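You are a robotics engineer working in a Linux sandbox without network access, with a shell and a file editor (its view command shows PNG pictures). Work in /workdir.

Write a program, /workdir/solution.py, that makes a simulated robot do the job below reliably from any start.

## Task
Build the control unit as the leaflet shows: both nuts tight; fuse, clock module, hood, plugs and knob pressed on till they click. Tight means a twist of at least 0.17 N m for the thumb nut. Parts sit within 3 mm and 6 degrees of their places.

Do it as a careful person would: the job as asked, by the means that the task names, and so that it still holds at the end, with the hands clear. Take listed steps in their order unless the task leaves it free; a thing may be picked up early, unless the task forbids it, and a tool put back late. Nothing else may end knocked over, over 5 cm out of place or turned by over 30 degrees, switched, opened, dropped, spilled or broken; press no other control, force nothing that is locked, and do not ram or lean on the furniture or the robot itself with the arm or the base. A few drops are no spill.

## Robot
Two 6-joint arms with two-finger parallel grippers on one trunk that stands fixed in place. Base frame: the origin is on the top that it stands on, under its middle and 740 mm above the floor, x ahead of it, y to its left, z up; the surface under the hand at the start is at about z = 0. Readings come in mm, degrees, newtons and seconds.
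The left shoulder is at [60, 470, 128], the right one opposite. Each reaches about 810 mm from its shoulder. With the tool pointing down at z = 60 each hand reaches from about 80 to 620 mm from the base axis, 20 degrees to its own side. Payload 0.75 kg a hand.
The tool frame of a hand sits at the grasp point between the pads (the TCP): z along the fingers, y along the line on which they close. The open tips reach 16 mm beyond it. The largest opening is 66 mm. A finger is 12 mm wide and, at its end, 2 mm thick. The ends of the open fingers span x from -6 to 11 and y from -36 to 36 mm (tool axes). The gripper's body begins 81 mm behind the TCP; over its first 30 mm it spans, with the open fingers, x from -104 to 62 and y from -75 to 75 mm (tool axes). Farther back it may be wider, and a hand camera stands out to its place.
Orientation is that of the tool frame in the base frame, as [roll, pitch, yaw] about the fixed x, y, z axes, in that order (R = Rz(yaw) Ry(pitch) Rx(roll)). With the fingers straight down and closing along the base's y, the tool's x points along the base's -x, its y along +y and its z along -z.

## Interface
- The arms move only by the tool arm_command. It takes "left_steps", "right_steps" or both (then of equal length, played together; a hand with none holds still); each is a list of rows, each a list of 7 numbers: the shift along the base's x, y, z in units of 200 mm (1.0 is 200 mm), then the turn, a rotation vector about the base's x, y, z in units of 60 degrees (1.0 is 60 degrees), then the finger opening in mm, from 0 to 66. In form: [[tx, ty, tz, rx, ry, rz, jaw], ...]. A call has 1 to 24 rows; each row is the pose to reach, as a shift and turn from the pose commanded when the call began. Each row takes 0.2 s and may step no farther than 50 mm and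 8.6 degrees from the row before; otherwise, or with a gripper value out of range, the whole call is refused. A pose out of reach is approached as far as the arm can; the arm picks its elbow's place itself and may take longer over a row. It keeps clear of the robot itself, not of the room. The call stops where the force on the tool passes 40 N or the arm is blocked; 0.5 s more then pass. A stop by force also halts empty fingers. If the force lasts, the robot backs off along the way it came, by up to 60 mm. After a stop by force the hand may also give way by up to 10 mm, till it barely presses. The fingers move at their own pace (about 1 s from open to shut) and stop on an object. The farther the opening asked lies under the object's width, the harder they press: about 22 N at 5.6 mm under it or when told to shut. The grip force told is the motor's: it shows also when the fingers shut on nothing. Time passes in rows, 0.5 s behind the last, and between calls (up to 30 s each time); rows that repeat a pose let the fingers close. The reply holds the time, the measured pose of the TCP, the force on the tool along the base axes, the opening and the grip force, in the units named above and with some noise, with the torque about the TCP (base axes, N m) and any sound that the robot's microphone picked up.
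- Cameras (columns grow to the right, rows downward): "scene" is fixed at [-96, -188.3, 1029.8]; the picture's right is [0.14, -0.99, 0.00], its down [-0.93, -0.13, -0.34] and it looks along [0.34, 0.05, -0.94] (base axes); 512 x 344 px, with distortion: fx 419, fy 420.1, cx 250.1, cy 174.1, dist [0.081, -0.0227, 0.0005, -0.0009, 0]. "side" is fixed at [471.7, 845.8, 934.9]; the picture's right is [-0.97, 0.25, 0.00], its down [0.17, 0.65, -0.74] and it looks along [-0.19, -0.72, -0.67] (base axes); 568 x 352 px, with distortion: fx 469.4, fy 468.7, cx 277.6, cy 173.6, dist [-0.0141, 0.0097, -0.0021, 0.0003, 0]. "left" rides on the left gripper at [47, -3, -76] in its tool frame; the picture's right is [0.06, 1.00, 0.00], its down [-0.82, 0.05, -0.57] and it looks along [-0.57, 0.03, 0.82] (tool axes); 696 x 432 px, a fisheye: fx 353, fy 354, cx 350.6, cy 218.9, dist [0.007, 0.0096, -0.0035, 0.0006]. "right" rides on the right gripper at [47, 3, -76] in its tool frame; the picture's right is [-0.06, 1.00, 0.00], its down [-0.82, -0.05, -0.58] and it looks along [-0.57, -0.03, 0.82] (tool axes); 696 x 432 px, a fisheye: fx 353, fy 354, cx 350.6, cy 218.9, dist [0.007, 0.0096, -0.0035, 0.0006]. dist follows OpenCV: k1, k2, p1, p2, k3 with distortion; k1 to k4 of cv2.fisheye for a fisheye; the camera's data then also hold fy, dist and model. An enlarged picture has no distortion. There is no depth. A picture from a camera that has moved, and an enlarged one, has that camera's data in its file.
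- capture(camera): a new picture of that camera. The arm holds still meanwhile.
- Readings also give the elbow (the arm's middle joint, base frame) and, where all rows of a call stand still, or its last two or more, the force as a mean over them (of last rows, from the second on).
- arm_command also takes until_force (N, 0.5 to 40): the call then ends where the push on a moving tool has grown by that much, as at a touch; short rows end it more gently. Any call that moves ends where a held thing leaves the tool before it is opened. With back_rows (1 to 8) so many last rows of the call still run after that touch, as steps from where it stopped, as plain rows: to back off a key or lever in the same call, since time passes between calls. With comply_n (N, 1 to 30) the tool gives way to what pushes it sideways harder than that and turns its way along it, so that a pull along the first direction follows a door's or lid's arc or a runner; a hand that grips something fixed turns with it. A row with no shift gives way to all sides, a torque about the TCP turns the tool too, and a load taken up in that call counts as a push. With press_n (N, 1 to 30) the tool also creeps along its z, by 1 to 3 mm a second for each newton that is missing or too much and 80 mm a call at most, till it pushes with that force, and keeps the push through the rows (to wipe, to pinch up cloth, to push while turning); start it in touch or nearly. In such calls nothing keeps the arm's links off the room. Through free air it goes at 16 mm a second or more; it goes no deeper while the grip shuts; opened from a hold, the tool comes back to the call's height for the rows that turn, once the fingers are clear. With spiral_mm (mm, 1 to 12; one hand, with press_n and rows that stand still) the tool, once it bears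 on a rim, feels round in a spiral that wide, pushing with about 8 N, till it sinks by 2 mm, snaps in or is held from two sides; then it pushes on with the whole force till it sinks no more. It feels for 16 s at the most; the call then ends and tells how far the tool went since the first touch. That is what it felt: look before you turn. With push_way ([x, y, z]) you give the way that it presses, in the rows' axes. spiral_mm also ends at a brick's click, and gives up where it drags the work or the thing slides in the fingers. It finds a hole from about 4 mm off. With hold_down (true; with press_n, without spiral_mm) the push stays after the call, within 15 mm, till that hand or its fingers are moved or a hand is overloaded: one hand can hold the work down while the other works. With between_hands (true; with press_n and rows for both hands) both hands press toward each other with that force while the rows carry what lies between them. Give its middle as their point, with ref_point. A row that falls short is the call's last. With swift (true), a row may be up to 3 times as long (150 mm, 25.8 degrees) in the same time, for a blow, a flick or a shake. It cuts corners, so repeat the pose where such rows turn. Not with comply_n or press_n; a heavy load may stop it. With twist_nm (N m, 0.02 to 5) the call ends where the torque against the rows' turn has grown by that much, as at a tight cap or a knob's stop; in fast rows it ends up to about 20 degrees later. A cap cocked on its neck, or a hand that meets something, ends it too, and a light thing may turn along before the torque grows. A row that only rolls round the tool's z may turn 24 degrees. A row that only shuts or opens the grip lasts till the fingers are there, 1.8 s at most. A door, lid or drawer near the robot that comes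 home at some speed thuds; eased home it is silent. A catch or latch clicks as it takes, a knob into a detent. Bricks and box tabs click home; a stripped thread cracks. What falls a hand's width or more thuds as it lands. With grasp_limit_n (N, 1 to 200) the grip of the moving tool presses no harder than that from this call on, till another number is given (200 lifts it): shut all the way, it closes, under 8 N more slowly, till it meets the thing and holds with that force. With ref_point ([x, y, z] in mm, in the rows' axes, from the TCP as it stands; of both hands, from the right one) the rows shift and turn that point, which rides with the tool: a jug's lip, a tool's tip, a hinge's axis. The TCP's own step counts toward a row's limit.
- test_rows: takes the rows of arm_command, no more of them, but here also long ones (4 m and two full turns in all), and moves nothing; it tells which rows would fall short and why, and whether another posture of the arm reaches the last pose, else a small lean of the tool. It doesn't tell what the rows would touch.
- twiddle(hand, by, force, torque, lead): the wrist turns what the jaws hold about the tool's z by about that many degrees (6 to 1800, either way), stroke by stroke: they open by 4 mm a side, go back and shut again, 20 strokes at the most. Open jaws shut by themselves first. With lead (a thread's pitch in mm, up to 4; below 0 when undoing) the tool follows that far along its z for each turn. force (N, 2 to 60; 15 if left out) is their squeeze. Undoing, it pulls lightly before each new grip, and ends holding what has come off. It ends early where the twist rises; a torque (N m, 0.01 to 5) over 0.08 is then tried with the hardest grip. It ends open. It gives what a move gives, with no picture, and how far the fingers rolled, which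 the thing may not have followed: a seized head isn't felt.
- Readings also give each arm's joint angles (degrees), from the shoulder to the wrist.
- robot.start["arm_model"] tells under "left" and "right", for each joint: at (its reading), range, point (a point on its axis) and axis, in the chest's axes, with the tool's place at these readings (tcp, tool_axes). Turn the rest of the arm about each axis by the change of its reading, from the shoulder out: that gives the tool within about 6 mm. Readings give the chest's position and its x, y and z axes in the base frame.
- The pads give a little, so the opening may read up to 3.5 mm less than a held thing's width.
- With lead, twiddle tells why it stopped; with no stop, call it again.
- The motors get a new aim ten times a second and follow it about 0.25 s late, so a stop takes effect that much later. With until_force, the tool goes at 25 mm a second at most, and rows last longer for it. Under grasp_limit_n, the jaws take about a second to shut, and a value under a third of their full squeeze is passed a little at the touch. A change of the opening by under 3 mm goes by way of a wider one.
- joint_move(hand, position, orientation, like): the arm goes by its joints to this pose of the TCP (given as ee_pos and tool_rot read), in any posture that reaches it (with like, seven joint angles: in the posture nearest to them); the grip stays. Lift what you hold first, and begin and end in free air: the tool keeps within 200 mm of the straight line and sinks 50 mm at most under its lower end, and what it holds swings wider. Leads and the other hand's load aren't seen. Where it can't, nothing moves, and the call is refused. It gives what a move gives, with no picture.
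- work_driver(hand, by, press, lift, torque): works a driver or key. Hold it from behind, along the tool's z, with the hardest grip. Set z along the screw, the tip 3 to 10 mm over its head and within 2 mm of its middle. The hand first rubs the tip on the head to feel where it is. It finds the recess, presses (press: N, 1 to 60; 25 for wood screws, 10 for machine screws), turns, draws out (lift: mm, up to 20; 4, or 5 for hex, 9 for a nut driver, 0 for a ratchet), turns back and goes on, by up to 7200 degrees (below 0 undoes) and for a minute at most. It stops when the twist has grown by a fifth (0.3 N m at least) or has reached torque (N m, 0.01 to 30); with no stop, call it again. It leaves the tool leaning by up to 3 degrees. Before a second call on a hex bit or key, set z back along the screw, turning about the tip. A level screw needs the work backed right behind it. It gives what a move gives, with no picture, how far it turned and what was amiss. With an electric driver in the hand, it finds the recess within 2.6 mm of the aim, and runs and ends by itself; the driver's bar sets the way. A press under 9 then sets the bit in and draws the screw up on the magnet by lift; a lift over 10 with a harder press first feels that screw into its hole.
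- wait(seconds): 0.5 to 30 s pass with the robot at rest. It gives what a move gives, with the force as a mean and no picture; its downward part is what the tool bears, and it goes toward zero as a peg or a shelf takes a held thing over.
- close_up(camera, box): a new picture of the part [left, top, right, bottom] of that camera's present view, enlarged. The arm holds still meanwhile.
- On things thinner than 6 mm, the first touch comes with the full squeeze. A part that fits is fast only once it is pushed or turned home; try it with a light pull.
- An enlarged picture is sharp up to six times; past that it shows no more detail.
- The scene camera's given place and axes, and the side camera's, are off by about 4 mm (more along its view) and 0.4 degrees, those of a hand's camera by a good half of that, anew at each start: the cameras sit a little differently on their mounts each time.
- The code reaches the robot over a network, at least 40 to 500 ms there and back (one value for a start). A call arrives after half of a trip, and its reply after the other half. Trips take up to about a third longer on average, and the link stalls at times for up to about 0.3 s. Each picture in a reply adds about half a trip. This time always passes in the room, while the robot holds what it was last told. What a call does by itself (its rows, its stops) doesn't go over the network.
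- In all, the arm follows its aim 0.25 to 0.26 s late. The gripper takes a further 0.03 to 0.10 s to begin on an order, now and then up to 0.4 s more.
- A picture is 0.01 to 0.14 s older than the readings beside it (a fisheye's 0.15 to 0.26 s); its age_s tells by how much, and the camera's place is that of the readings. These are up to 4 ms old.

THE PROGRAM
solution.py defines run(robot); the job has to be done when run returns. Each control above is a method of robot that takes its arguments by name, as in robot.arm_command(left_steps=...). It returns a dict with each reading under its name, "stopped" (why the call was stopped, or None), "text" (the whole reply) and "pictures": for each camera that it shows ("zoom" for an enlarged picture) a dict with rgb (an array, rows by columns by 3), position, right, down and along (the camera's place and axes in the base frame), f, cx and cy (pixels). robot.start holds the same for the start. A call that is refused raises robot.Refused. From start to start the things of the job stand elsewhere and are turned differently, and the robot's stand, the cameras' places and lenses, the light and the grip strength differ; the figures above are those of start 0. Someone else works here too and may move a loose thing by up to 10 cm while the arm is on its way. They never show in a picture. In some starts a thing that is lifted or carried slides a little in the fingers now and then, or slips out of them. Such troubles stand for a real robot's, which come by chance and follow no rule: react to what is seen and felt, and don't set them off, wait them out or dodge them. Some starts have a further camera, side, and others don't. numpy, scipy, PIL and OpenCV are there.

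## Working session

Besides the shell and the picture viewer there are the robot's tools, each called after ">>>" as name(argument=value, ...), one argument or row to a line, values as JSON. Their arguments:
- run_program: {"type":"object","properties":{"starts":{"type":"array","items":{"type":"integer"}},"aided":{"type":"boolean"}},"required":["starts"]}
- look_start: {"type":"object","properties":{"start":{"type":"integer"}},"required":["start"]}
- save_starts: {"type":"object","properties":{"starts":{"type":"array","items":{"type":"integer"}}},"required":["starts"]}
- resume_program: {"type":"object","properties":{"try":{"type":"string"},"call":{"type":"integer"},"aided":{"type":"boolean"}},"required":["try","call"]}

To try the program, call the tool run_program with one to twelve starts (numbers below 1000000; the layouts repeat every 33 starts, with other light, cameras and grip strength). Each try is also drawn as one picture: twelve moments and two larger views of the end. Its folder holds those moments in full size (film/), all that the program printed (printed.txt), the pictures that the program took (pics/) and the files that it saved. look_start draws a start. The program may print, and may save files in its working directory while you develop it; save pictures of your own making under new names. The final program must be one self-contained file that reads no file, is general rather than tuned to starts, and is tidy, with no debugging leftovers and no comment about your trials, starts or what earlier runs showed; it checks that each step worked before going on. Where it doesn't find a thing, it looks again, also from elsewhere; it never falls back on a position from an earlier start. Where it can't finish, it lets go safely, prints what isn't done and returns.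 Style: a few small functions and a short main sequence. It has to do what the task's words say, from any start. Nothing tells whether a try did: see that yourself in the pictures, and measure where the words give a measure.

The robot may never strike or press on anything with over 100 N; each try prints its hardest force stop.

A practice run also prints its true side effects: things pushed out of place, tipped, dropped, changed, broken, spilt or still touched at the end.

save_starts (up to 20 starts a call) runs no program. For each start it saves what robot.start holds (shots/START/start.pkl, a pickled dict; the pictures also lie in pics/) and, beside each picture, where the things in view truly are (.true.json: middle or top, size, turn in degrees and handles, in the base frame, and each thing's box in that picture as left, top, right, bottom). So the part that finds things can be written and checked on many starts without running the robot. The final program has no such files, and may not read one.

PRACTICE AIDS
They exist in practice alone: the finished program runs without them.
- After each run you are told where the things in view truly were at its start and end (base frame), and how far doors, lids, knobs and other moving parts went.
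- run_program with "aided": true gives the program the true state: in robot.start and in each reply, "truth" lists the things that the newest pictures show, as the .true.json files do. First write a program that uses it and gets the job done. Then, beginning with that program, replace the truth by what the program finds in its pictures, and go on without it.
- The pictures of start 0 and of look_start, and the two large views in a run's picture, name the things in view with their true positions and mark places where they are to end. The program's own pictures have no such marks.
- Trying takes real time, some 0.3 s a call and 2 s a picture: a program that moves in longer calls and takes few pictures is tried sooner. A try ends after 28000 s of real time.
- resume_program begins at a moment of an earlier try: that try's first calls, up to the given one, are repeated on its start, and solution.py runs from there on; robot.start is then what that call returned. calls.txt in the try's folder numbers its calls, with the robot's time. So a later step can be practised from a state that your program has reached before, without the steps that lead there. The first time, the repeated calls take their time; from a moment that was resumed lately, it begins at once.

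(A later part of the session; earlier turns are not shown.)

>>> run_program(
  starts=[8],
)

```text
start 8: the program ran to its end; ended at 4 s after 7 calls; force stops 0; side effects: none; picture: runs/002_start8/film.png
truly, at the start (base frame, mm): control unit base middle [243.0, -109.0, 36.0], turned -16.0 degrees; supply board middle [177.0, -328.0, 22.0], turned -81.0 degrees; logic board middle [254.0, -315.0, 21.0], turned -81.0 degrees; display board middle [252.0, -509.0, 16.0], turned -88.0 degrees; spacer middle [351.0, 173.0, 11.0], turned 93.0 degrees; spacer middle [441.0, -105.0, 11.0], turned -180.0 degrees; spacer middle [185.0, 87.0, 11.0], turned 6.0 degrees; spacer middle [372.0, -59.0, 11.0], turned -44.0 degrees; thumb nut middle [146.0, 234.0, 7.0], turned 157.0 degrees; thumb nut middle [77.0, 99.0, 7.0], turned 0.0 degrees; blade fuse middle [112.0, -57.0, 3.0], turned -7.0 degrees; clock module middle [480.0, 164.0, 9.0], turned -158.0 degrees; terminal plug middle [372.0, -178.0, 13.0], turned -83.0 degrees; terminal plug middle [245.0, 172.0, 13.0], turned -46.0 degrees; control knob middle [284.0, 175.0, 8.0], turned 171.0 degrees; control unit hood middle [390.0, -478.0, 38.0], turned -114.0 degrees
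truly, at the end (base frame, mm): control unit base middle [243.0, -109.0, 36.0], turned -16.0 degrees; supply board middle [177.0, -328.0, 22.0], turned -81.0 degrees; logic board middle [254.0, -315.0, 21.0], turned -81.0 degrees; display board middle [252.0, -509.0, 16.0], turned -88.0 degrees; spacer middle [351.0, 173.0, 11.0], turned 93.0 degrees; spacer middle [441.0, -105.0, 11.0], turned -180.0 degrees; spacer middle [185.0, 87.0, 11.0], turned 6.0 degrees; spacer middle [372.0, -59.0, 11.0], turned -44.0 degrees; thumb nut middle [146.0, 234.0, 7.0], turned 157.0 degrees; thumb nut middle [77.0, 99.0, 7.0], turned 0.0 degrees; blade fuse middle [112.0, -57.0, 3.0], turned -7.0 degrees; clock module middle [480.0, 164.0, 9.0], turned -158.0 degrees; terminal plug middle [372.0, -178.0, 13.0], turned -83.0 degrees; terminal plug middle [245.0, 172.0, 13.0], turned -46.0 degrees; control knob middle [284.0, 175.0, 8.0], turned 171.0 degrees; control unit hood middle [390.0, -478.0, 38.0], turned -114.0 degrees
['Refused', '__class__', '__delattr__', '__dict__', '__dir__', '__doc__', '__eq__', '__firstlineno__', '__format__', '__ge__', '__getattr__', '__getattribute__', '__getstate__', '__gt__', '__hash__', '__init__', '__init_subclass__', '__le__', '__lt__', '__module__', '__ne__', '__new__', '__reduce__', '__reduce_ex__', '__repr__', '__setattr__', '__sizeof__', '__static_attributes__', '__str__', '__subclasshook__', '__weakref__', '_answer', '_n', 'start']
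2.05 times; it has an f, cx and cy of its own {'position': array([-422.2,  452.4,  874.4]), 'right': array([-0.6963, -0.7178,  0.    ]), 'down': array([-0.4826,  0.4682, -0.7402]), 'along': array([ 0.5313, -0.5154, -0.6724]), 'f': 948.2, 'cx': 478.5, 'cy': 302.8, 'age_s': 0.036, 'rgb': (346, 512, 3)}
1.98 times; it has an f, cx and cy of its own {'position': array([351.6, 466.9, 360.5]), 'right': array([-0.0534,  0.9986,  0.0023]), 'down': array([0.826 , 0.0428, 0.5619]), 'along': array([ 0.5611,  0.0318, -0.8272]), 'f': 699.2, 'cx': 349.5, 'cy': 268.3, 'age_s': 0.189, 'rgb': (696, 696, 3)}
clock: 3.6
left_ee_pos: [395.1, 469.1, 303.1]
left_tool_rot: [179.9, -1.0, 179.6]
left_contact_force: [-5.2, 0.0, -3.5]
left_torque: [-0.02, -0.06, 0.01]
left_opening: 65.9
left_grasp_force: 0.0
left_joint angles: [0.2, -2.2, 0.0, 78.2, -0.1, 105.1, -0.3]
left_elbow: [106.7, 469.5, 432.3]
right_ee_pos: [275.9, -355.0, 290.8]
right_tool_rot: [-179.7, -0.7, -179.9]
right_contact_force: [2.6, 0.4, 1.7]
right_torque: [-0.02, 0.08, 0.05]
right_opening: 66.0
right_grasp_force: 0.1
right_joint angles: [28.0, -20.0, 0.0, 98.4, 0.1, 102.4, 27.9]
right_elbow: [20.1, -494.1, 430.8]
left joints allow a turn about the tool's z of: [170.0, -170.0]
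chest position: [0.0, -0.0, 127.9]
chest axes: [[1.0, 0.0, 0.0], [0.0, 1.0, 0.0], [0.0, 0.0, 1.0]] dict_keys(['stopped', 'text', 'clock', 'left_ee_pos', 'left_tool_rot', 'left_contact_force', 'left_torque', 'left_opening', 'left_grasp_force', 'left_joint angles', 'left_elbow', 'right_ee_pos', 'right_tool_rot', 'right_contact_force', 'right_torque', 'right_opening', 'right_grasp_force', 'right_joint angles', 'right_elbow', "left joints allow a turn about the tool's z of", 'chest position', 'chest axes', 'pictures']) dict_keys([])
6.9962382316589355
```

```bash
cd /workdir; ls -R runs | head -50; cat runs/002_start8/calls.txt; python3 -c "
import cv2, numpy as np,glob
fs=sorted(glob.glob('runs/002_start8/pics/*zoom*.png'))
print(fs)
ims=[cv2.resize(cv2.imread(f),(1000,int(1000*cv2.imread(f).shape[0]/cv2.imread(f).shape[1])),interpolation=cv2.INTER_CUBIC) for f in fs]
cv2.imwrite('pics/m1.png', ims[0])
"
```

```text
runs:
002_start8

runs/002_start8:
calls.txt
film
film.png
pics
printed.txt
solution.py

runs/002_start8/film:
00_0s.png
01_0s.png
02_0s.png
03_0s.png
04_0s.png
05_0s.png
06_4s.png
07_4s.png
08_4s.png
09_4s.png
10_4s.png
11_4s.png

runs/002_start8/pics:
000_left.json
000_left.png
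000_right.json
000_right.png
000_scene.json
000_scene.png
000_side.json
000_side.png
001_zoom.json
001_zoom.png
002_zoom.json
002_zoom.png
003_zoom.json
003_zoom.png
004_zoom.json
004_zoom.png
005_zoom.json
005_zoom.png
006_zoom.json
006_zoom.png
1 0.2 s close_up
2 0.7 s close_up
3 1.1 s close_up
4 1.6 s close_up
5 2.0 s close_up
6 2.4 s close_up
7 3.6 s arm_command
['runs/002_start8/pics/001_zoom.png', 'runs/002_start8/pics/002_zoom.png', 'runs/002_start8/pics/003_zoom.png', 'runs/002_start8/pics/004_zoom.png', 'runs/002_start8/pics/005_zoom.png', 'runs/002_start8/pics/006_zoom.png']
```

View /workdir/pics/m1.png

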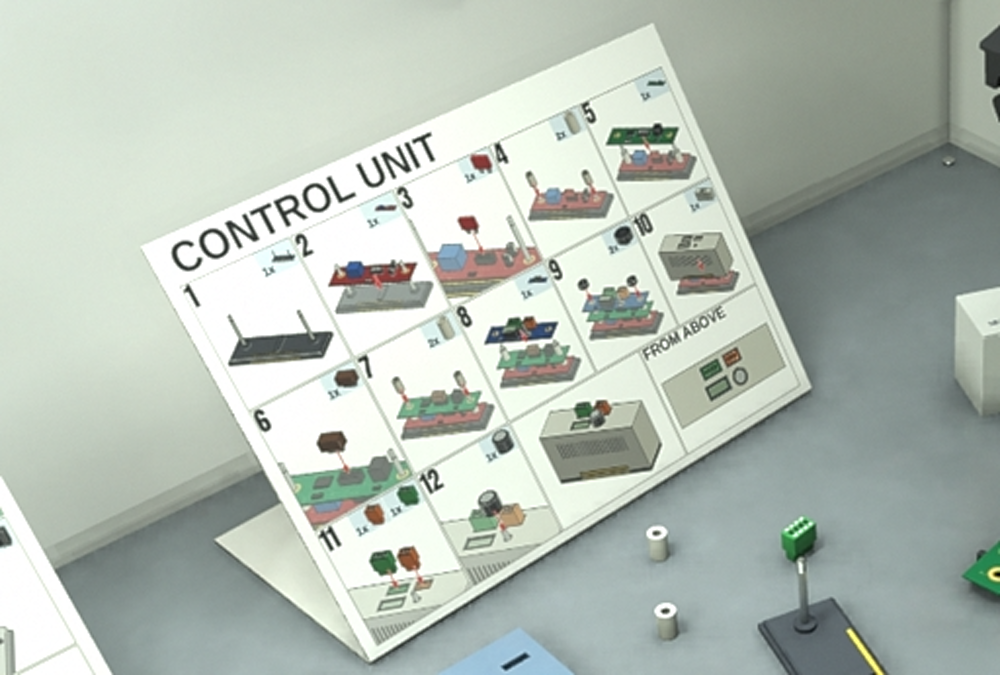

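```bash
cd /workdir; python3 -c "
import cv2, numpy as np,glob
fs=sorted(glob.glob('runs/002_start8/pics/*zoom*.png'))[1:5]
ims=[cv2.resize(cv2.imread(f),(900,int(900*cv2.imread(f).shape[0]/cv2.imread(f).shape[1])),interpolation=cv2.INTER_CUBIC) for f in fs]
print([cv2.imread(f).shape for f in fs])
H=max(i.shape[0] for i in ims)
ims=[np.pad(i,((0,H-i.shape[0]),(0,0),(0,0))) for i in ims]
cv2.imwrite('pics/m1.png', np.vstack([np.hstack(ims[:2]),np.hstack(ims[2:])]))
"
```

```text
[(346, 512, 3), (346, 512, 3), (346, 512, 3), (346, 512, 3)]
```

View /workdir/pics/m1.png

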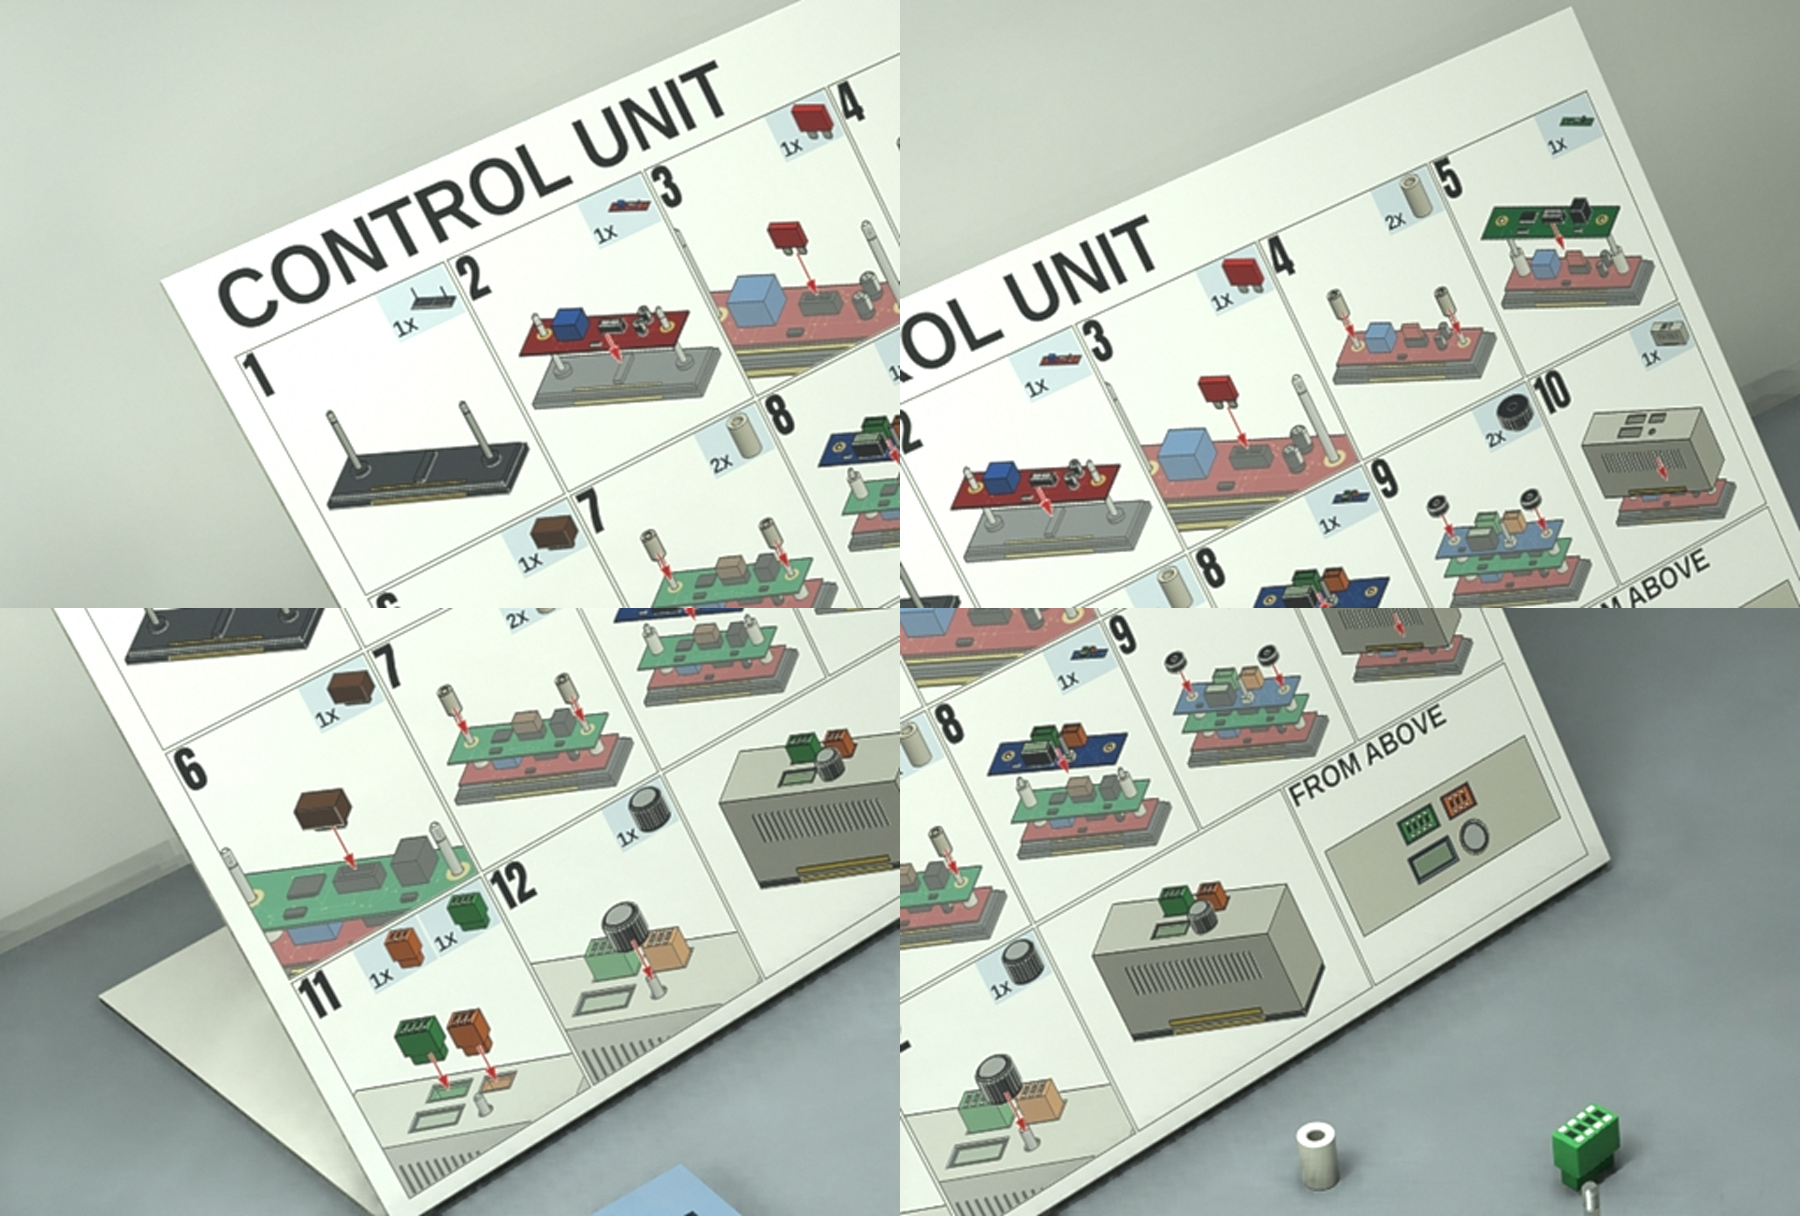

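View /workdir/runs/002_start8/film.png

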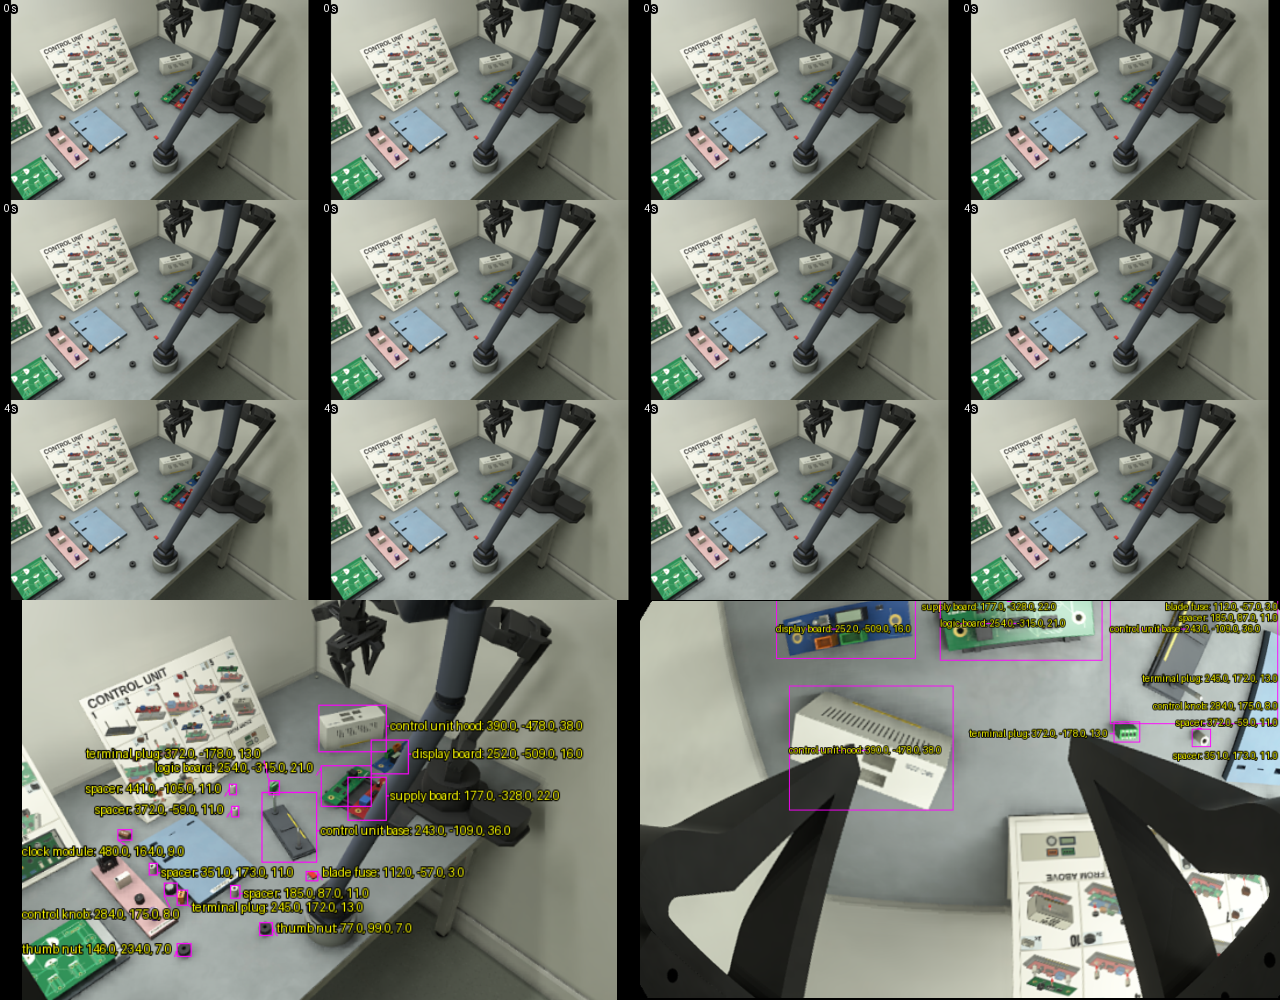

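```bash
mkdir -p /workdir/dev; cd /workdir; cat > dev/xl.py <<'EOF'
"""experiment helpers"""
import numpy as np, pickle, time
from scipy.spatial.transform import Rotation as Rot
DOWN=np.array([[-1,0,0],[0,1,0],[0,0,-1.]])
def Rz(a): return Rot.from_euler('z',a,degrees=True).as_matrix()
def Ry(a): return Rot.from_euler('y',a,degrees=True).as_matrix()
def Rx(a): return Rot.from_euler('x',a,degrees=True).as_matrix()
def rv(R): return Rot.from_matrix(R).as_rotvec(degrees=True)
def vr(v): return Rot.from_rotvec(v,degrees=True).as_matrix()
class X:
    def __init__(s,robot):
        s.robot=robot; s.r=robot.start; s.log=[('start',None,{k:v for k,v in robot.start.items() if k!='pictures'})]
        s.jaw={h:66 for h in ('left','right')}; s.pics=[]
        s.cmd={h:[s.p(h),s.R(h)] for h in ('left','right')}
    def p(s,h): return np.array(s.r[h+'_ee_pos'],float)
    def R(s,h): return Rot.from_euler('xyz',s.r[h+'_tool_rot'],degrees=True).as_matrix()
    def call(s,name,**kw):
        r=getattr(s.robot,name)(**kw)
        if 'left_ee_pos' in r: s.r=r
        s.log.append((name,kw,{k:v for k,v in r.items() if k!='pictures'}))
        return r
    def rows(s,h,rows,**kw):
        rr=[[*(np.array(r[:3])/200),*(np.array(r[3:6])/60),r[6] if len(r)>6 else s.jaw[h]] for r in rows]
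        rr=[[float(v) for v in r] for r in rr]
        s.jaw[h]=rr[-1][6]
        r=s.call('arm_command',**{h+'_steps':rr},**kw)
        s.cmd[h]=[s.cmd[h][0]+np.array(rows[-1][:3]),vr(rows[-1][3:6])@s.cmd[h][1]]
        return r
    def rel(s,h,d,w=(0,0,0),jaw=None,step=35,hold=0,**kw):
        d=np.array(d,float);w=np.array(w,float)
        n=max(1,int(np.ceil(max(np.linalg.norm(d)/step,np.linalg.norm(w)/8))))
        j=s.jaw[h] if jaw is None else jaw
        if n>22:
            s.rel(h,d/2,w/2,jaw,step); return s.rel(h,d/2,w/2,jaw,step,hold,**kw)
        return s.rows(h,[[*(d*min(1,i/n)),*(w*min(1,i/n)),j] for i in range(1,n+1+hold)],**kw)
    def go(s,h,p,R=DOWN,**kw):
        return s.rel(h,np.array(p)-s.p(h),rv(R@s.R(h).T),**kw)
    def goc(s,h,p,R=DOWN,**kw):
        return s.rel(h,np.array(p)-s.cmd[h][0],rv(R@s.cmd[h][1].T),**kw)
    def zoom(s,cam,box,tag=None):
        r=s.call('close_up',camera=cam,box=[int(b) for b in box]); p=dict(r['pictures']['zoom']); p['tag']=tag;p['cam']=cam;p['r']=s.log[-1][2] if 'left_ee_pos' in r else {k:v for k,v in s.r.items() if k!='pictures'}
        s.pics.append(p); return p
    def cap(s,cam,tag=None):
        r=s.call('capture',camera=cam); p=dict(r['pictures'][cam]); p['tag']=tag;p['cam']=cam;p['r']={k:v for k,v in s.r.items() if k!='pictures'}
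        s.pics.append(p); return p
    def save(s): pickle.dump((s.log,s.pics),open('log.pkl','wb'))
    def show(s,h,tag=''):
        r=s.r; print(tag,r['clock'],r[h+'_ee_pos'],r[h+'_tool_rot'],'F',r[h+'_contact_force'],'T',r[h+'_torque'],'o',r[h+'_opening'],r[h+'_grasp_force'],r['stopped'] or '')
EOF
cat > solution.py <<'EOF'
import sys,os,time
print(os.getcwd(), os.path.exists('/workdir/dev/xl.py'), os.cpu_count())
sys.path.insert(0,'/workdir/dev')
from xl import *
def run(robot):
    x=X(robot); h='right'
    t=time.time()
    x.show(h,'start')
    r=x.call('wait',seconds=1); print(r['text'])
    x.go(h,[300,-200,200]); x.show(h,'go')
    for i in range(4):
        x.go(h,[300,-200,200]); x.show(h,'corr')
    x.call('wait',seconds=2); x.show(h,'wait')
    for ax in range(3):
        for sg,n in ((1,6),(-1,10),(1,4)):
            for i in range(n):
                d=np.zeros(3); d[ax]=sg
                x.rel(h,d); x.show(h,f'ax{ax} {sg}')
    print(time.time()-t)
    r=x.call('capture',camera='right'); print(r.keys(), r['text'])
    x.save()
EOF
```

```text
(no output)
```

>>> run_program(
  starts=[8],
)

```text
start 8: the program ran to its end; ended at 73 s after 68 calls; force stops 0; side effects: none; picture: runs/003_start8/film.png
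truly, at the start (base frame, mm): control unit base middle [243.0, -109.0, 36.0], turned -16.0 degrees; supply board middle [177.0, -328.0, 22.0], turned -81.0 degrees; logic board middle [254.0, -315.0, 21.0], turned -81.0 degrees; display board middle [252.0, -509.0, 16.0], turned -88.0 degrees; spacer middle [351.0, 173.0, 11.0], turned 93.0 degrees; spacer middle [441.0, -105.0, 11.0], turned -180.0 degrees; spacer middle [185.0, 87.0, 11.0], turned 6.0 degrees; spacer middle [372.0, -59.0, 11.0], turned -44.0 degrees; thumb nut middle [146.0, 234.0, 7.0], turned 157.0 degrees; thumb nut middle [77.0, 99.0, 7.0], turned 0.0 degrees; blade fuse middle [112.0, -57.0, 3.0], turned -7.0 degrees; clock module middle [480.0, 164.0, 9.0], turned -158.0 degrees; terminal plug middle [372.0, -178.0, 13.0], turned -83.0 degrees; terminal plug middle [245.0, 172.0, 13.0], turned -46.0 degrees; control knob middle [284.0, 175.0, 8.0], turned 171.0 degrees; control unit hood middle [390.0, -478.0, 38.0], turned -114.0 degrees
truly, at the end (base frame, mm): control unit base middle [243.0, -109.0, 36.0], turned -16.0 degrees; supply board middle [177.0, -328.0, 22.0], turned -81.0 degrees; logic board middle [254.0, -315.0, 21.0], turned -81.0 degrees; display board middle [252.0, -509.0, 16.0], turned -88.0 degrees; spacer middle [351.0, 173.0, 11.0], turned 93.0 degrees; spacer middle [441.0, -105.0, 11.0], turned -180.0 degrees; spacer middle [185.0, 87.0, 11.0], turned 6.0 degrees; spacer middle [372.0, -59.0, 11.0], turned -44.0 degrees; thumb nut middle [146.0, 234.0, 7.0], turned 157.0 degrees; thumb nut middle [77.0, 99.0, 7.0], turned 0.0 degrees; blade fuse middle [112.0, -57.0, 3.0], turned -7.0 degrees; clock module middle [480.0, 164.0, 9.0], turned -158.0 degrees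; terminal plug middle [372.0, -178.0, 13.0], turned -83.0 degrees; terminal plug middle [245.0, 172.0, 13.0], turned -46.0 degrees; control knob middle [284.0, 175.0, 8.0], turned 171.0 degrees; control unit hood middle [390.0, -478.0, 38.0], turned -114.0 degrees
0.0, 0.01, 0.01] o 66.0 0.0 
ax1 1 50.5 [296.9, -202.3, 200.5] [-179.9, -0.1, 179.9] F [0.8, -0.4, 0.5] T [-0.03, 0.07, 0.07] o 66.0 0.1 
ax1 1 51.6 [296.9, -202.2, 200.5] [-179.9, 0.0, 179.9] F [0.6, 0.1, -0.6] T [-0.07, 0.03, 0.06] o 66.0 0.1 
ax2 1 52.6 [296.8, -202.3, 200.6] [-179.8, -0.1, 179.9] F [-0.3, -1.9, -2.0] T [0.07, 0.0, 0.05] o 66.0 0.1 
ax2 1 53.6 [296.4, -202.6, 200.9] [-179.7, -0.2, 179.9] F [-0.8, -2.1, -1.8] T [0.08, -0.02, 0.03] o 66.0 0.0 
ax2 1 54.7 [296.6, -202.4, 202.2] [-179.7, -0.2, 179.9] F [-2.1, -2.6, -2.1] T [0.04, -0.04, 0.06] o 66.0 0.0 
ax2 1 55.7 [296.6, -202.2, 203.9] [-179.8, -0.1, 179.9] F [-1.4, -1.8, -2.2] T [0.05, -0.03, 0.04] o 66.0 0.1 
ax2 1 56.7 [296.5, -202.3, 204.1] [-179.7, -0.1, 179.9] F [-0.9, -1.2, -2.7] T [0.04, -0.03, 0.03] o 66.0 0.0 
ax2 1 57.7 [296.9, -202.1, 205.7] [-179.8, -0.1, 179.9] F [-1.6, -2.3, -2.4] T [0.06, -0.1, 0.04] o 66.0 0.0 
ax2 -1 58.7 [296.9, -202.0, 205.9] [-179.8, -0.1, 179.9] F [-1.4, -2.1, -2.4] T [0.04, -0.02, 0.03] o 66.0 0.0 
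ax2 -1 59.8 [297.3, -201.6, 206.0] [-179.9, 0.0, -180.0] F [0.9, 0.0, 0.2] T [-0.06, 0.04, -0.02] o 66.0 0.0 
ax2 -1 60.8 [297.7, -200.8, 206.0] [179.8, 0.2, 180.0] F [1.4, 1.1, 1.1] T [-0.05, 0.05, 0.01] o 66.0 0.1 
ax2 -1 61.8 [297.8, -200.7, 205.1] [179.8, 0.2, 180.0] F [2.4, 2.3, 1.5] T [-0.05, 0.05, 0.03] o 66.0 0.1 
ax2 -1 63.0 [297.8, -200.8, 204.4] [179.8, 0.3, 180.0] F [2.2, 2.1, 2.1] T [-0.04, 0.07, 0.01] o 66.0 0.0 
ax2 -1 64.0 [297.9, -200.6, 204.3] [179.8, 0.3, 180.0] F [1.1, 0.2, 1.4] T [-0.07, 0.04, 0.04] o 66.0 0.1 
ax2 -1 65.0 [297.9, -200.6, 202.9] [179.8, 0.3, 180.0] F [2.2, 0.7, 2.0] T [-0.01, 0.04, 0.03] o 66.0 0.1 
ax2 -1 66.0 [298.2, -200.2, 202.5] [179.7, 0.4, -180.0] F [1.9, 1.1, 1.7] T [-0.04, 0.03, 0.08] o 66.0 0.1 
ax2 -1 67.0 [297.8, -200.7, 201.6] [179.7, 0.3, -180.0] F [1.4, 1.1, 1.6] T [-0.05, 0.06, 0.02] o 66.0 0.0 
ax2 -1 68.0 [298.0, -200.4, 201.2] [179.7, 0.4, 180.0] F [2.2, 1.2, 1.5] T [-0.05, 0.05, 0.01] o 66.0 0.3 
ax2 1 69.0 [297.5, -200.5, 200.6] [179.7, 0.3, -180.0] F [2.1, 1.5, 1.3] T [-0.07, 0.06, 0.02] o 66.0 0.0 
ax2 1 70.0 [297.3, -201.2, 200.7] [179.9, 0.2, 180.0] F [0.3, -1.4, -1.6] T [0.05, -0.04, 0.03] o 66.0 0.1 
ax2 1 71.0 [296.8, -201.7, 200.7] [-180.0, 0.0, 180.0] F [-1.3, -1.5, -1.9] T [0.05, -0.06, 0.04] o 66.0 0.0 
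ax2 1 72.0 [296.8, -201.6, 200.9] [-179.9, 0.0, 180.0] F [-0.7, -1.5, -1.7] T [0.06, -0.02, 0.01] o 66.0 0.1 
56.06400465965271
dict_keys(['stopped', 'text', 'taken', 'pictures']) taken
```

```bash
cd /workdir; head -68 runs/003_start8/printed.txt | cut -c1-130; ls runs/003_start8
```

```text
/workdir/runs/003_start8 True 2
start 0.0 [275.6, -354.9, 290.9] [-179.7, -0.8, -179.9] F [0.0, 0.3, -1.3] T [-0.01, 0.03, -0.01] o 66.0 0.0 
clock: 1.7
left_ee_pos: [396.9, 469.2, 284.0]
left_tool_rot: [179.9, -0.9, 179.6]
left_contact_force: [2.1, -0.6, 2.5]
left_mean force: [2.34, 0.09, 1.8]
left_torque: [-0.04, 0.08, 0.0]
left_opening: 65.9
left_grasp_force: 0.0
left_joint angles: [0.2, -2.7, 0.0, 82.5, -0.1, 101.2, -0.3]
left_elbow: [103.6, 467.6, 430.9]
right_ee_pos: [276.0, -355.0, 290.9]
right_tool_rot: [-179.7, -0.7, -179.9]
right_contact_force: [1.6, 0.5, 2.5]
right_mean force: [1.84, 0.57, 1.6]
right_torque: [0.05, 0.07, 0.05]
right_opening: 66.0
right_grasp_force: 0.1
right_joint angles: [28.0, -20.0, 0.0, 98.4, 0.1, 102.4, 27.9]
right_elbow: [20.1, -494.1, 430.8]
chest position: [0.0, -0.0, 127.9]
chest axes: [[1.0, 0.0, 0.0], [0.0, 1.0, 0.0], [0.0, 0.0, 1.0]]
go 3.7 [298.2, -204.4, 197.5] [-179.6, -0.3, -179.9] F [-2.6, -4.1, -2.1] T [-0.02, 0.03, 0.07] o 66.0 0.0 
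corr 4.7 [301.6, -198.9, 200.0] [-179.9, -0.1, 180.0] F [-3.7, -4.0, -1.9] T [0.01, -0.04, 0.08] o 66.0 0.2 
corr 5.7 [301.9, -198.0, 199.9] [179.9, 0.1, 179.9] F [3.2, 3.0, 1.8] T [-0.03, 0.04, 0.06] o 66.0 0.1 
corr 6.7 [300.6, -198.6, 197.7] [-179.8, -0.2, 179.9] F [4.4, 3.1, 1.0] T [-0.02, 0.05, 0.07] o 66.0 0.1 
corr 7.7 [299.5, -199.4, 199.4] [-179.9, -0.1, 179.9] F [4.8, 3.8, 1.2] T [0.05, -0.04, 0.05] o 66.0 0.0 
wait 10.6 [299.2, -199.6, 199.5] [-179.9, -0.1, 179.9] F [3.5, 3.7, 0.1] T [0.03, -0.03, 0.04] o 66.0 0.0 
ax0 1 11.6 [299.0, -199.9, 199.7] [-179.8, -0.1, 179.9] F [3.3, 2.2, -0.6] T [0.01, -0.01, 0.02] o 66.0 0.0 
ax0 1 12.6 [298.9, -200.0, 199.8] [-179.8, -0.2, 179.9] F [2.2, 2.3, 0.3] T [0.0, 0.04, -0.04] o 66.0 0.1 
ax0 1 13.7 [298.9, -200.1, 199.8] [-179.8, -0.2, 179.9] F [-0.2, 1.0, -0.6] T [-0.01, 0.06, -0.04] o 66.0 0.0 
ax0 1 14.7 [299.2, -200.2, 199.9] [-179.8, -0.1, 179.9] F [-0.6, 0.8, -0.9] T [0.01, 0.03, -0.09] o 66.0 0.1 
ax0 1 15.7 [299.5, -200.4, 200.0] [-179.8, -0.1, -180.0] F [-2.7, -1.2, -1.2] T [0.04, -0.01, -0.03] o 66.0 0.2 
ax0 1 16.7 [300.3, -200.2, 200.9] [-179.9, 0.0, 180.0] F [-3.3, -3.2, -2.7] T [0.06, -0.01, -0.07] o 66.0 0.0 
ax0 -1 17.7 [300.4, -200.2, 201.0] [180.0, 0.0, 180.0] F [-1.6, -0.1, -1.0] T [0.03, -0.02, -0.03] o 66.0 0.0 
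ax0 -1 18.7 [300.4, -200.2, 201.1] [180.0, 0.0, 180.0] F [0.0, -0.7, -0.7] T [0.05, 0.01, -0.05] o 66.0 0.2 
ax0 -1 19.8 [300.5, -200.2, 201.2] [180.0, 0.0, 180.0] F [1.1, 0.5, -0.8] T [0.02, 0.02, -0.01] o 66.0 0.0 
ax0 -1 20.8 [300.4, -200.2, 201.2] [180.0, 0.0, 180.0] F [3.2, 2.4, 0.9] T [0.06, 0.02, 0.06] o 66.0 0.1 
ax0 -1 21.8 [300.1, -200.0, 201.2] [180.0, 0.0, 179.9] F [2.4, 2.4, 0.3] T [0.0, 0.02, 0.07] o 66.0 0.0 
ax0 -1 22.9 [299.5, -200.3, 200.7] [-179.9, 0.0, 179.9] F [4.0, 3.7, 2.7] T [-0.06, 0.05, 0.06] o 66.0 0.0 
ax0 -1 23.9 [298.6, -200.1, 200.0] [-179.8, -0.1, 179.9] F [4.4, 4.4, 1.4] T [0.01, 0.07, 0.05] o 66.0 0.1 
ax0 -1 24.9 [297.9, -200.1, 200.2] [-179.8, -0.1, 179.9] F [5.0, 3.8, 1.4] T [-0.01, 0.08, 0.06] o 66.0 0.1 
ax0 -1 25.9 [296.6, -200.2, 200.1] [-179.8, -0.1, 179.9] F [3.1, 4.4, 2.2] T [0.0, -0.03, 0.06] o 66.0 0.0 
ax0 -1 26.9 [295.1, -200.4, 200.4] [-179.8, -0.1, 179.9] F [5.2, 3.8, 1.4] T [-0.01, 0.03, 0.06] o 66.0 0.0 
ax0 1 27.9 [294.8, -200.5, 200.4] [-179.8, -0.1, 179.9] F [3.7, 4.0, 0.7] T [-0.06, 0.0, 0.03] o 66.0 0.1 
ax0 1 28.9 [294.8, -200.5, 200.4] [-179.8, -0.1, 179.9] F [2.0, 1.4, 0.1] T [-0.01, 0.04, -0.01] o 66.0 0.0 
ax0 1 29.9 [294.8, -200.5, 200.4] [-179.8, -0.1, 179.9] F [0.4, 0.9, -1.1] T [0.0, 0.0, 0.01] o 66.0 0.1 
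ax0 1 31.1 [294.8, -200.5, 200.5] [-179.8, -0.1, 179.9] F [0.5, 1.0, -0.4] T [0.04, -0.01, -0.05] o 66.0 0.0 
ax1 1 32.1 [294.9, -200.5, 200.7] [-179.8, -0.1, 179.9] F [-1.5, -2.0, -3.0] T [0.08, 0.03, -0.02] o 66.0 0.1 
ax1 1 33.0 [295.6, -200.1, 201.5] [-179.9, 0.0, 179.9] F [-2.9, -3.8, -2.8] T [0.06, -0.03, 0.02] o 66.0 0.1 
ax1 1 34.2 [295.7, -200.0, 201.7] [180.0, 0.0, 179.9] F [-3.4, -4.6, -1.7] T [-0.01, 0.05, 0.04] o 66.0 0.0 
ax1 1 35.2 [295.7, -199.8, 201.8] [180.0, 0.0, 179.9] F [-3.6, -4.0, -1.6] T [-0.01, 0.03, 0.02] o 66.0 0.0 
ax1 1 36.2 [296.2, -198.1, 202.2] [179.9, 0.1, 179.9] F [-3.0, -4.5, -2.2] T [0.02, -0.03, 0.06] o 66.0 0.0 
ax1 1 37.2 [296.6, -197.6, 202.5] [179.9, 0.1, 179.9] F [-3.0, -4.7, -2.1] T [0.06, 0.01, 0.01] o 66.0 0.2 
ax1 -1 38.2 [296.6, -197.5, 202.6] [179.9, 0.2, -180.0] F [-2.5, -3.1, -1.1] T [0.0, -0.01, 0.03] o 66.0 0.1 
ax1 -1 39.3 [296.6, -197.5, 202.6] [179.9, 0.1, -180.0] F [-0.8, -0.8, -1.8] T [0.06, -0.02, 0.0] o 66.0 0.0 
ax1 -1 40.3 [296.6, -197.4, 202.7] [179.9, 0.2, -180.0] F [1.0, -0.8, -0.3] T [0.04, -0.03, -0.01] o 66.0 0.1 
ax1 -1 41.4 [296.6, -197.5, 202.7] [179.9, 0.2, -180.0] F [0.4, 0.7, 0.3] T [0.03, 0.01, 0.0] o 66.0 0.1 
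ax1 -1 42.3 [296.7, -197.5, 202.7] [179.9, 0.1, -180.0] F [1.9, 3.5, 0.2] T [-0.01, 0.02, -0.07] o 66.0 0.1 
ax1 -1 43.4 [296.3, -198.0, 201.8] [-180.0, 0.0, -180.0] F [1.8, 4.2, 2.0] T [-0.03, 0.03, -0.04] o 66.0 0.0 
ax1 -1 44.4 [296.8, -199.5, 200.5] [-179.9, -0.1, 179.9] F [3.0, 4.7, 1.7] T [-0.05, 0.05, -0.03] o 66.0 0.0 
ax1 -1 45.4 [296.6, -200.0, 200.5] [-179.8, -0.1, 179.9] F [3.7, 4.3, 0.8] T [0.01, 0.0, -0.03] o 66.0 0.1 
ax1 -1 46.4 [297.3, -201.5, 200.5] [-179.8, -0.1, 179.9] F [3.3, 5.5, 0.7] T [-0.01, 0.02, -0.08] o 66.0 0.1 
ax1 -1 47.4 [297.0, -202.2, 200.4] [-179.8, -0.1, 179.9] F [3.8, 5.9, 0.5] T [-0.02, 0.03, -0.05] o 66.0 0.0 
ax1 1 48.4 [296.9, -202.3, 200.4] [-179.8, -0.1, 179.9] F [2.7, 3.9, 0.8] T [0.0, 0.03, -0.02] o 66.0 0.0 
ax1 1 49.5 [296.9, -202.4, 200.4] [-179.8, -0.1, 179.9] F [1.4, 1.4, 0.1] T [0.0, 0.01, 0.01] o 66.0 0.0 
ax1 1 50.5 [296.9, -202.3, 200.5] [-179.9, -0.1, 179.9] F [0.8, -0.4, 0.5] T [-0.03, 0.07, 0.07] o 66.0 0.1 
calls.txt
film
film.png
log.pkl
pics
printed.txt
solution.py
```

```bash
cd /workdir; cat > solution.py <<'EOF'
import sys,os,time
sys.path.insert(0,'/workdir/dev')
from xl import *
def run(robot):
    x=X(robot); h='right'
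    t=time.time(); print('T0',t)
    x.go('left',[330,420,280]); 
    rng=np.random.default_rng(1)
    yaw=0
    for i in range(36):
        p=[rng.uniform(220,380),rng.uniform(-380,-90),rng.uniform(170,260)]
        yaw=np.clip(yaw+rng.uniform(-70,70),-60,130)
        tilt=rng.uniform(-10,35) if i%3 else 0
        R=Rz(yaw)@Ry(tilt)@Rx(rng.uniform(-20,20) if i%4==1 else 0)@DOWN
        x.goc(h,p,R,step=45); 
        x.call('wait',seconds=0.5)
        x.cap(h)
    print('T1',time.time()-t, x.r['clock'])
    x.save()
EOF
```

```text
(no output)
```

>>> run_program(
  starts=[8,1,3,12],
)

```text
start 8: the program ran to its end; ended at 134 s after 109 calls; force stops 0; side effects: none; picture: runs/004_start8/film.png
truly, at the start (base frame, mm): control unit base middle [243.0, -109.0, 36.0], turned -16.0 degrees; supply board middle [177.0, -328.0, 22.0], turned -81.0 degrees; logic board middle [254.0, -315.0, 21.0], turned -81.0 degrees; display board middle [252.0, -509.0, 16.0], turned -88.0 degrees; spacer middle [351.0, 173.0, 11.0], turned 93.0 degrees; spacer middle [441.0, -105.0, 11.0], turned -180.0 degrees; spacer middle [185.0, 87.0, 11.0], turned 6.0 degrees; spacer middle [372.0, -59.0, 11.0], turned -44.0 degrees; thumb nut middle [146.0, 234.0, 7.0], turned 157.0 degrees; thumb nut middle [77.0, 99.0, 7.0], turned 0.0 degrees; blade fuse middle [112.0, -57.0, 3.0], turned -7.0 degrees; clock module middle [480.0, 164.0, 9.0], turned -158.0 degrees; terminal plug middle [372.0, -178.0, 13.0], turned -83.0 degrees; terminal plug middle [245.0, 172.0, 13.0], turned -46.0 degrees; control knob middle [284.0, 175.0, 8.0], turned 171.0 degrees; control unit hood middle [390.0, -478.0, 38.0], turned -114.0 degrees
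truly, at the end (base frame, mm): control unit base middle [243.0, -109.0, 36.0], turned -16.0 degrees; supply board middle [177.0, -328.0, 22.0], turned -81.0 degrees; logic board middle [254.0, -315.0, 21.0], turned -81.0 degrees; display board middle [252.0, -509.0, 16.0], turned -88.0 degrees; spacer middle [351.0, 173.0, 11.0], turned 93.0 degrees; spacer middle [441.0, -105.0, 11.0], turned -180.0 degrees; spacer middle [185.0, 87.0, 11.0], turned 6.0 degrees; spacer middle [372.0, -59.0, 11.0], turned -44.0 degrees; thumb nut middle [146.0, 234.0, 7.0], turned 157.0 degrees; thumb nut middle [77.0, 99.0, 7.0], turned 0.0 degrees; blade fuse middle [112.0, -57.0, 3.0], turned -7.0 degrees; clock module middle [480.0, 164.0, 9.0], turned -158.0 degrees; terminal plug middle [372.0, -178.0, 13.0], turned -83.0 degrees; terminal plug middle [245.0, 172.0, 13.0], turned -46.0 degrees; control knob middle [284.0, 175.0, 8.0], turned 171.0 degrees; control unit hood middle [390.0, -478.0, 38.0], turned -114.0 degrees
T0 1797877032.4598136
T1 156.8789587020874 133.1

start 1: the program ran to its end; ended at 112 s after 109 calls; force stops 0; side effects: none; picture: runs/004_start1/film.png
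truly, at the start (base frame, mm): control unit base middle [113.0, -42.0, 36.0], turned 98.0 degrees; supply board middle [158.0, -283.0, 9.0], turned -105.0 degrees; logic board middle [420.0, -290.0, 21.0], turned 72.0 degrees; display board middle [247.0, -293.0, 29.0], turned -94.0 degrees; spacer middle [353.0, -139.0, 11.0], turned 176.0 degrees; spacer middle [318.0, -195.0, 11.0], turned -123.0 degrees; spacer middle [418.0, 179.0, 11.0], turned 150.0 degrees; spacer middle [307.0, -212.0, 7.0], turned 174.0 degrees; thumb nut middle [234.0, -102.0, 7.0], turned -156.0 degrees; thumb nut middle [219.0, 91.0, 21.0], turned 101.0 degrees; blade fuse middle [318.0, 172.0, 3.0], turned -27.0 degrees; clock module middle [544.0, 195.0, 9.0], turned 65.0 degrees; terminal plug middle [119.0, 105.0, 13.0], turned -74.0 degrees; terminal plug middle [350.0, -94.0, 13.0], turned 16.0 degrees; control knob middle [457.0, -103.0, 8.0], turned 71.0 degrees; control unit hood middle [309.0, -532.0, 38.0], turned 114.0 degrees
truly, at the end (base frame, mm): control unit base middle [113.0, -42.0, 36.0], turned 98.0 degrees; supply board middle [158.0, -283.0, 9.0], turned -105.0 degrees; logic board middle [420.0, -290.0, 21.0], turned 72.0 degrees; display board middle [247.0, -293.0, 29.0], turned -94.0 degrees; spacer middle [353.0, -139.0, 11.0], turned 176.0 degrees; spacer middle [318.0, -195.0, 11.0], turned -123.0 degrees; spacer middle [418.0, 179.0, 11.0], turned 150.0 degrees; spacer middle [307.0, -212.0, 7.0], turned 174.0 degrees; thumb nut middle [234.0, -102.0, 7.0], turned -156.0 degrees; thumb nut middle [219.0, 91.0, 21.0], turned 101.0 degrees; blade fuse middle [318.0, 172.0, 3.0], turned -27.0 degrees; clock module middle [544.0, 195.0, 9.0], turned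 65.0 degrees; terminal plug middle [119.0, 105.0, 13.0], turned -74.0 degrees; terminal plug middle [350.0, -94.0, 13.0], turned 16.0 degrees; control knob middle [457.0, -103.0, 8.0], turned 71.0 degrees; control unit hood middle [309.0, -532.0, 38.0], turned 114.0 degrees
T0 1797877033.9238784
T1 140.48099398612976 111.6

start 3: the program ran to its end; ended at 135 s after 109 calls; force stops 0; side effects: none; picture: runs/004_start3/film.png
truly, at the start (base frame, mm): control unit base middle [260.0, -43.0, 36.0], turned -88.0 degrees; supply board middle [171.0, -299.0, 18.0], turned -174.0 degrees; logic board middle [377.0, -63.0, 8.0], turned -71.0 degrees; display board middle [97.0, -160.0, 16.0], turned -95.0 degrees; spacer middle [153.0, 102.0, 11.0], turned 30.0 degrees; spacer middle [273.0, 73.0, 25.0], turned 95.0 degrees; spacer middle [460.0, 250.0, 11.0], turned -97.0 degrees; spacer middle [292.0, -158.0, 11.0], turned -126.0 degrees; thumb nut middle [502.0, 216.0, 7.0], turned -116.0 degrees; thumb nut middle [158.0, -11.0, 7.0], turned -10.0 degrees; blade fuse middle [466.0, 23.0, 3.0], turned -106.0 degrees; clock module middle [409.0, 89.0, 17.0], turned -90.0 degrees; terminal plug middle [487.0, 165.0, 13.0], turned -171.0 degrees; terminal plug middle [333.0, 40.0, 13.0], turned -180.0 degrees; control knob middle [182.0, 192.0, 8.0], turned 138.0 degrees; control unit hood middle [266.0, -463.0, 38.0], turned 137.0 degrees
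truly, at the end (base frame, mm): control unit base middle [260.0, -43.0, 36.0], turned -88.0 degrees; supply board middle [171.0, -299.0, 18.0], turned -174.0 degrees; logic board middle [377.0, -63.0, 8.0], turned -71.0 degrees; display board middle [97.0, -160.0, 16.0], turned -95.0 degrees; spacer middle [153.0, 102.0, 11.0], turned 30.0 degrees; spacer middle [273.0, 73.0, 25.0], turned 95.0 degrees; spacer middle [460.0, 250.0, 11.0], turned -97.0 degrees; spacer middle [292.0, -158.0, 11.0], turned -126.0 degrees; thumb nut middle [502.0, 216.0, 7.0], turned -116.0 degrees; thumb nut middle [158.0, -11.0, 7.0], turned -10.0 degrees; blade fuse middle [466.0, 23.0, 3.0], turned -106.0 degrees; clock module middle [409.0, 89.0, 17.0], turned -90.0 degrees; terminal plug middle [487.0, 165.0, 13.0], turned -171.0 degrees; terminal plug middle [333.0, 40.0, 13.0], turned -180.0 degrees; control knob middle [182.0, 192.0, 8.0], turned 138.0 degrees; control unit hood middle [266.0, -463.0, 38.0], turned 137.0 degrees
T0 1797877032.4590814
T1 153.3182373046875 134.1

start 12: the program ran to its end; ended at 151 s after 109 calls; force stops 0; side effects: none; picture: runs/004_start12/film.png
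truly, at the start (base frame, mm): control unit base middle [248.0, -126.0, 36.0], turned 128.0 degrees; supply board middle [297.0, -307.0, 22.0], turned -88.0 degrees; logic board middle [375.0, -304.0, 21.0], turned -88.0 degrees; display board middle [209.0, -450.0, 18.0], turned -88.0 degrees; spacer middle [365.0, -125.0, 11.0], turned -63.0 degrees; spacer middle [378.0, -15.0, 25.0], turned -126.0 degrees; spacer middle [149.0, -248.0, 11.0], turned 85.0 degrees; spacer middle [148.0, -103.0, 11.0], turned -153.0 degrees; thumb nut middle [116.0, -29.0, 7.0], turned 90.0 degrees; thumb nut middle [451.0, -101.0, 7.0], turned -157.0 degrees; blade fuse middle [408.0, -184.0, 3.0], turned 115.0 degrees; clock module middle [173.0, 25.0, 9.0], turned -119.0 degrees; terminal plug middle [164.0, 131.0, 13.0], turned 126.0 degrees; terminal plug middle [203.0, 123.0, 13.0], turned -162.0 degrees; control knob middle [443.0, -236.0, 8.0], turned -31.0 degrees; control unit hood middle [424.0, -506.0, 38.0], turned -89.0 degrees
truly, at the end (base frame, mm): control unit base middle [248.0, -126.0, 36.0], turned 128.0 degrees; supply board middle [297.0, -307.0, 22.0], turned -88.0 degrees; logic board middle [375.0, -304.0, 21.0], turned -88.0 degrees; display board middle [209.0, -450.0, 18.0], turned -88.0 degrees; spacer middle [365.0, -125.0, 11.0], turned -63.0 degrees; spacer middle [378.0, -15.0, 25.0], turned -126.0 degrees; spacer middle [149.0, -248.0, 11.0], turned 85.0 degrees; spacer middle [148.0, -103.0, 11.0], turned -153.0 degrees; thumb nut middle [116.0, -29.0, 7.0], turned 90.0 degrees; thumb nut middle [451.0, -101.0, 7.0], turned -157.0 degrees; blade fuse middle [408.0, -184.0, 3.0], turned 115.0 degrees; clock module middle [173.0, 25.0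, 9.0], turned -119.0 degrees; terminal plug middle [164.0, 131.0, 13.0], turned 126.0 degrees; terminal plug middle [203.0, 123.0, 13.0], turned -162.0 degrees; control knob middle [443.0, -236.0, 8.0], turned -31.0 degrees; control unit hood middle [424.0, -506.0, 38.0], turned -89.0 degrees
T0 1797877034.2288957
T1 166.20644092559814 150.5
```

```bash
cd /workdir; cat runs/00[4-7]*/printed.txt
```

```text
T0 1797877033.9238784
T1 140.48099398612976 111.6
T0 1797877034.2288957
T1 166.20644092559814 150.5
T0 1797877032.4590814
T1 153.3182373046875 134.1
T0 1797877032.4598136
T1 156.8789587020874 133.1
```

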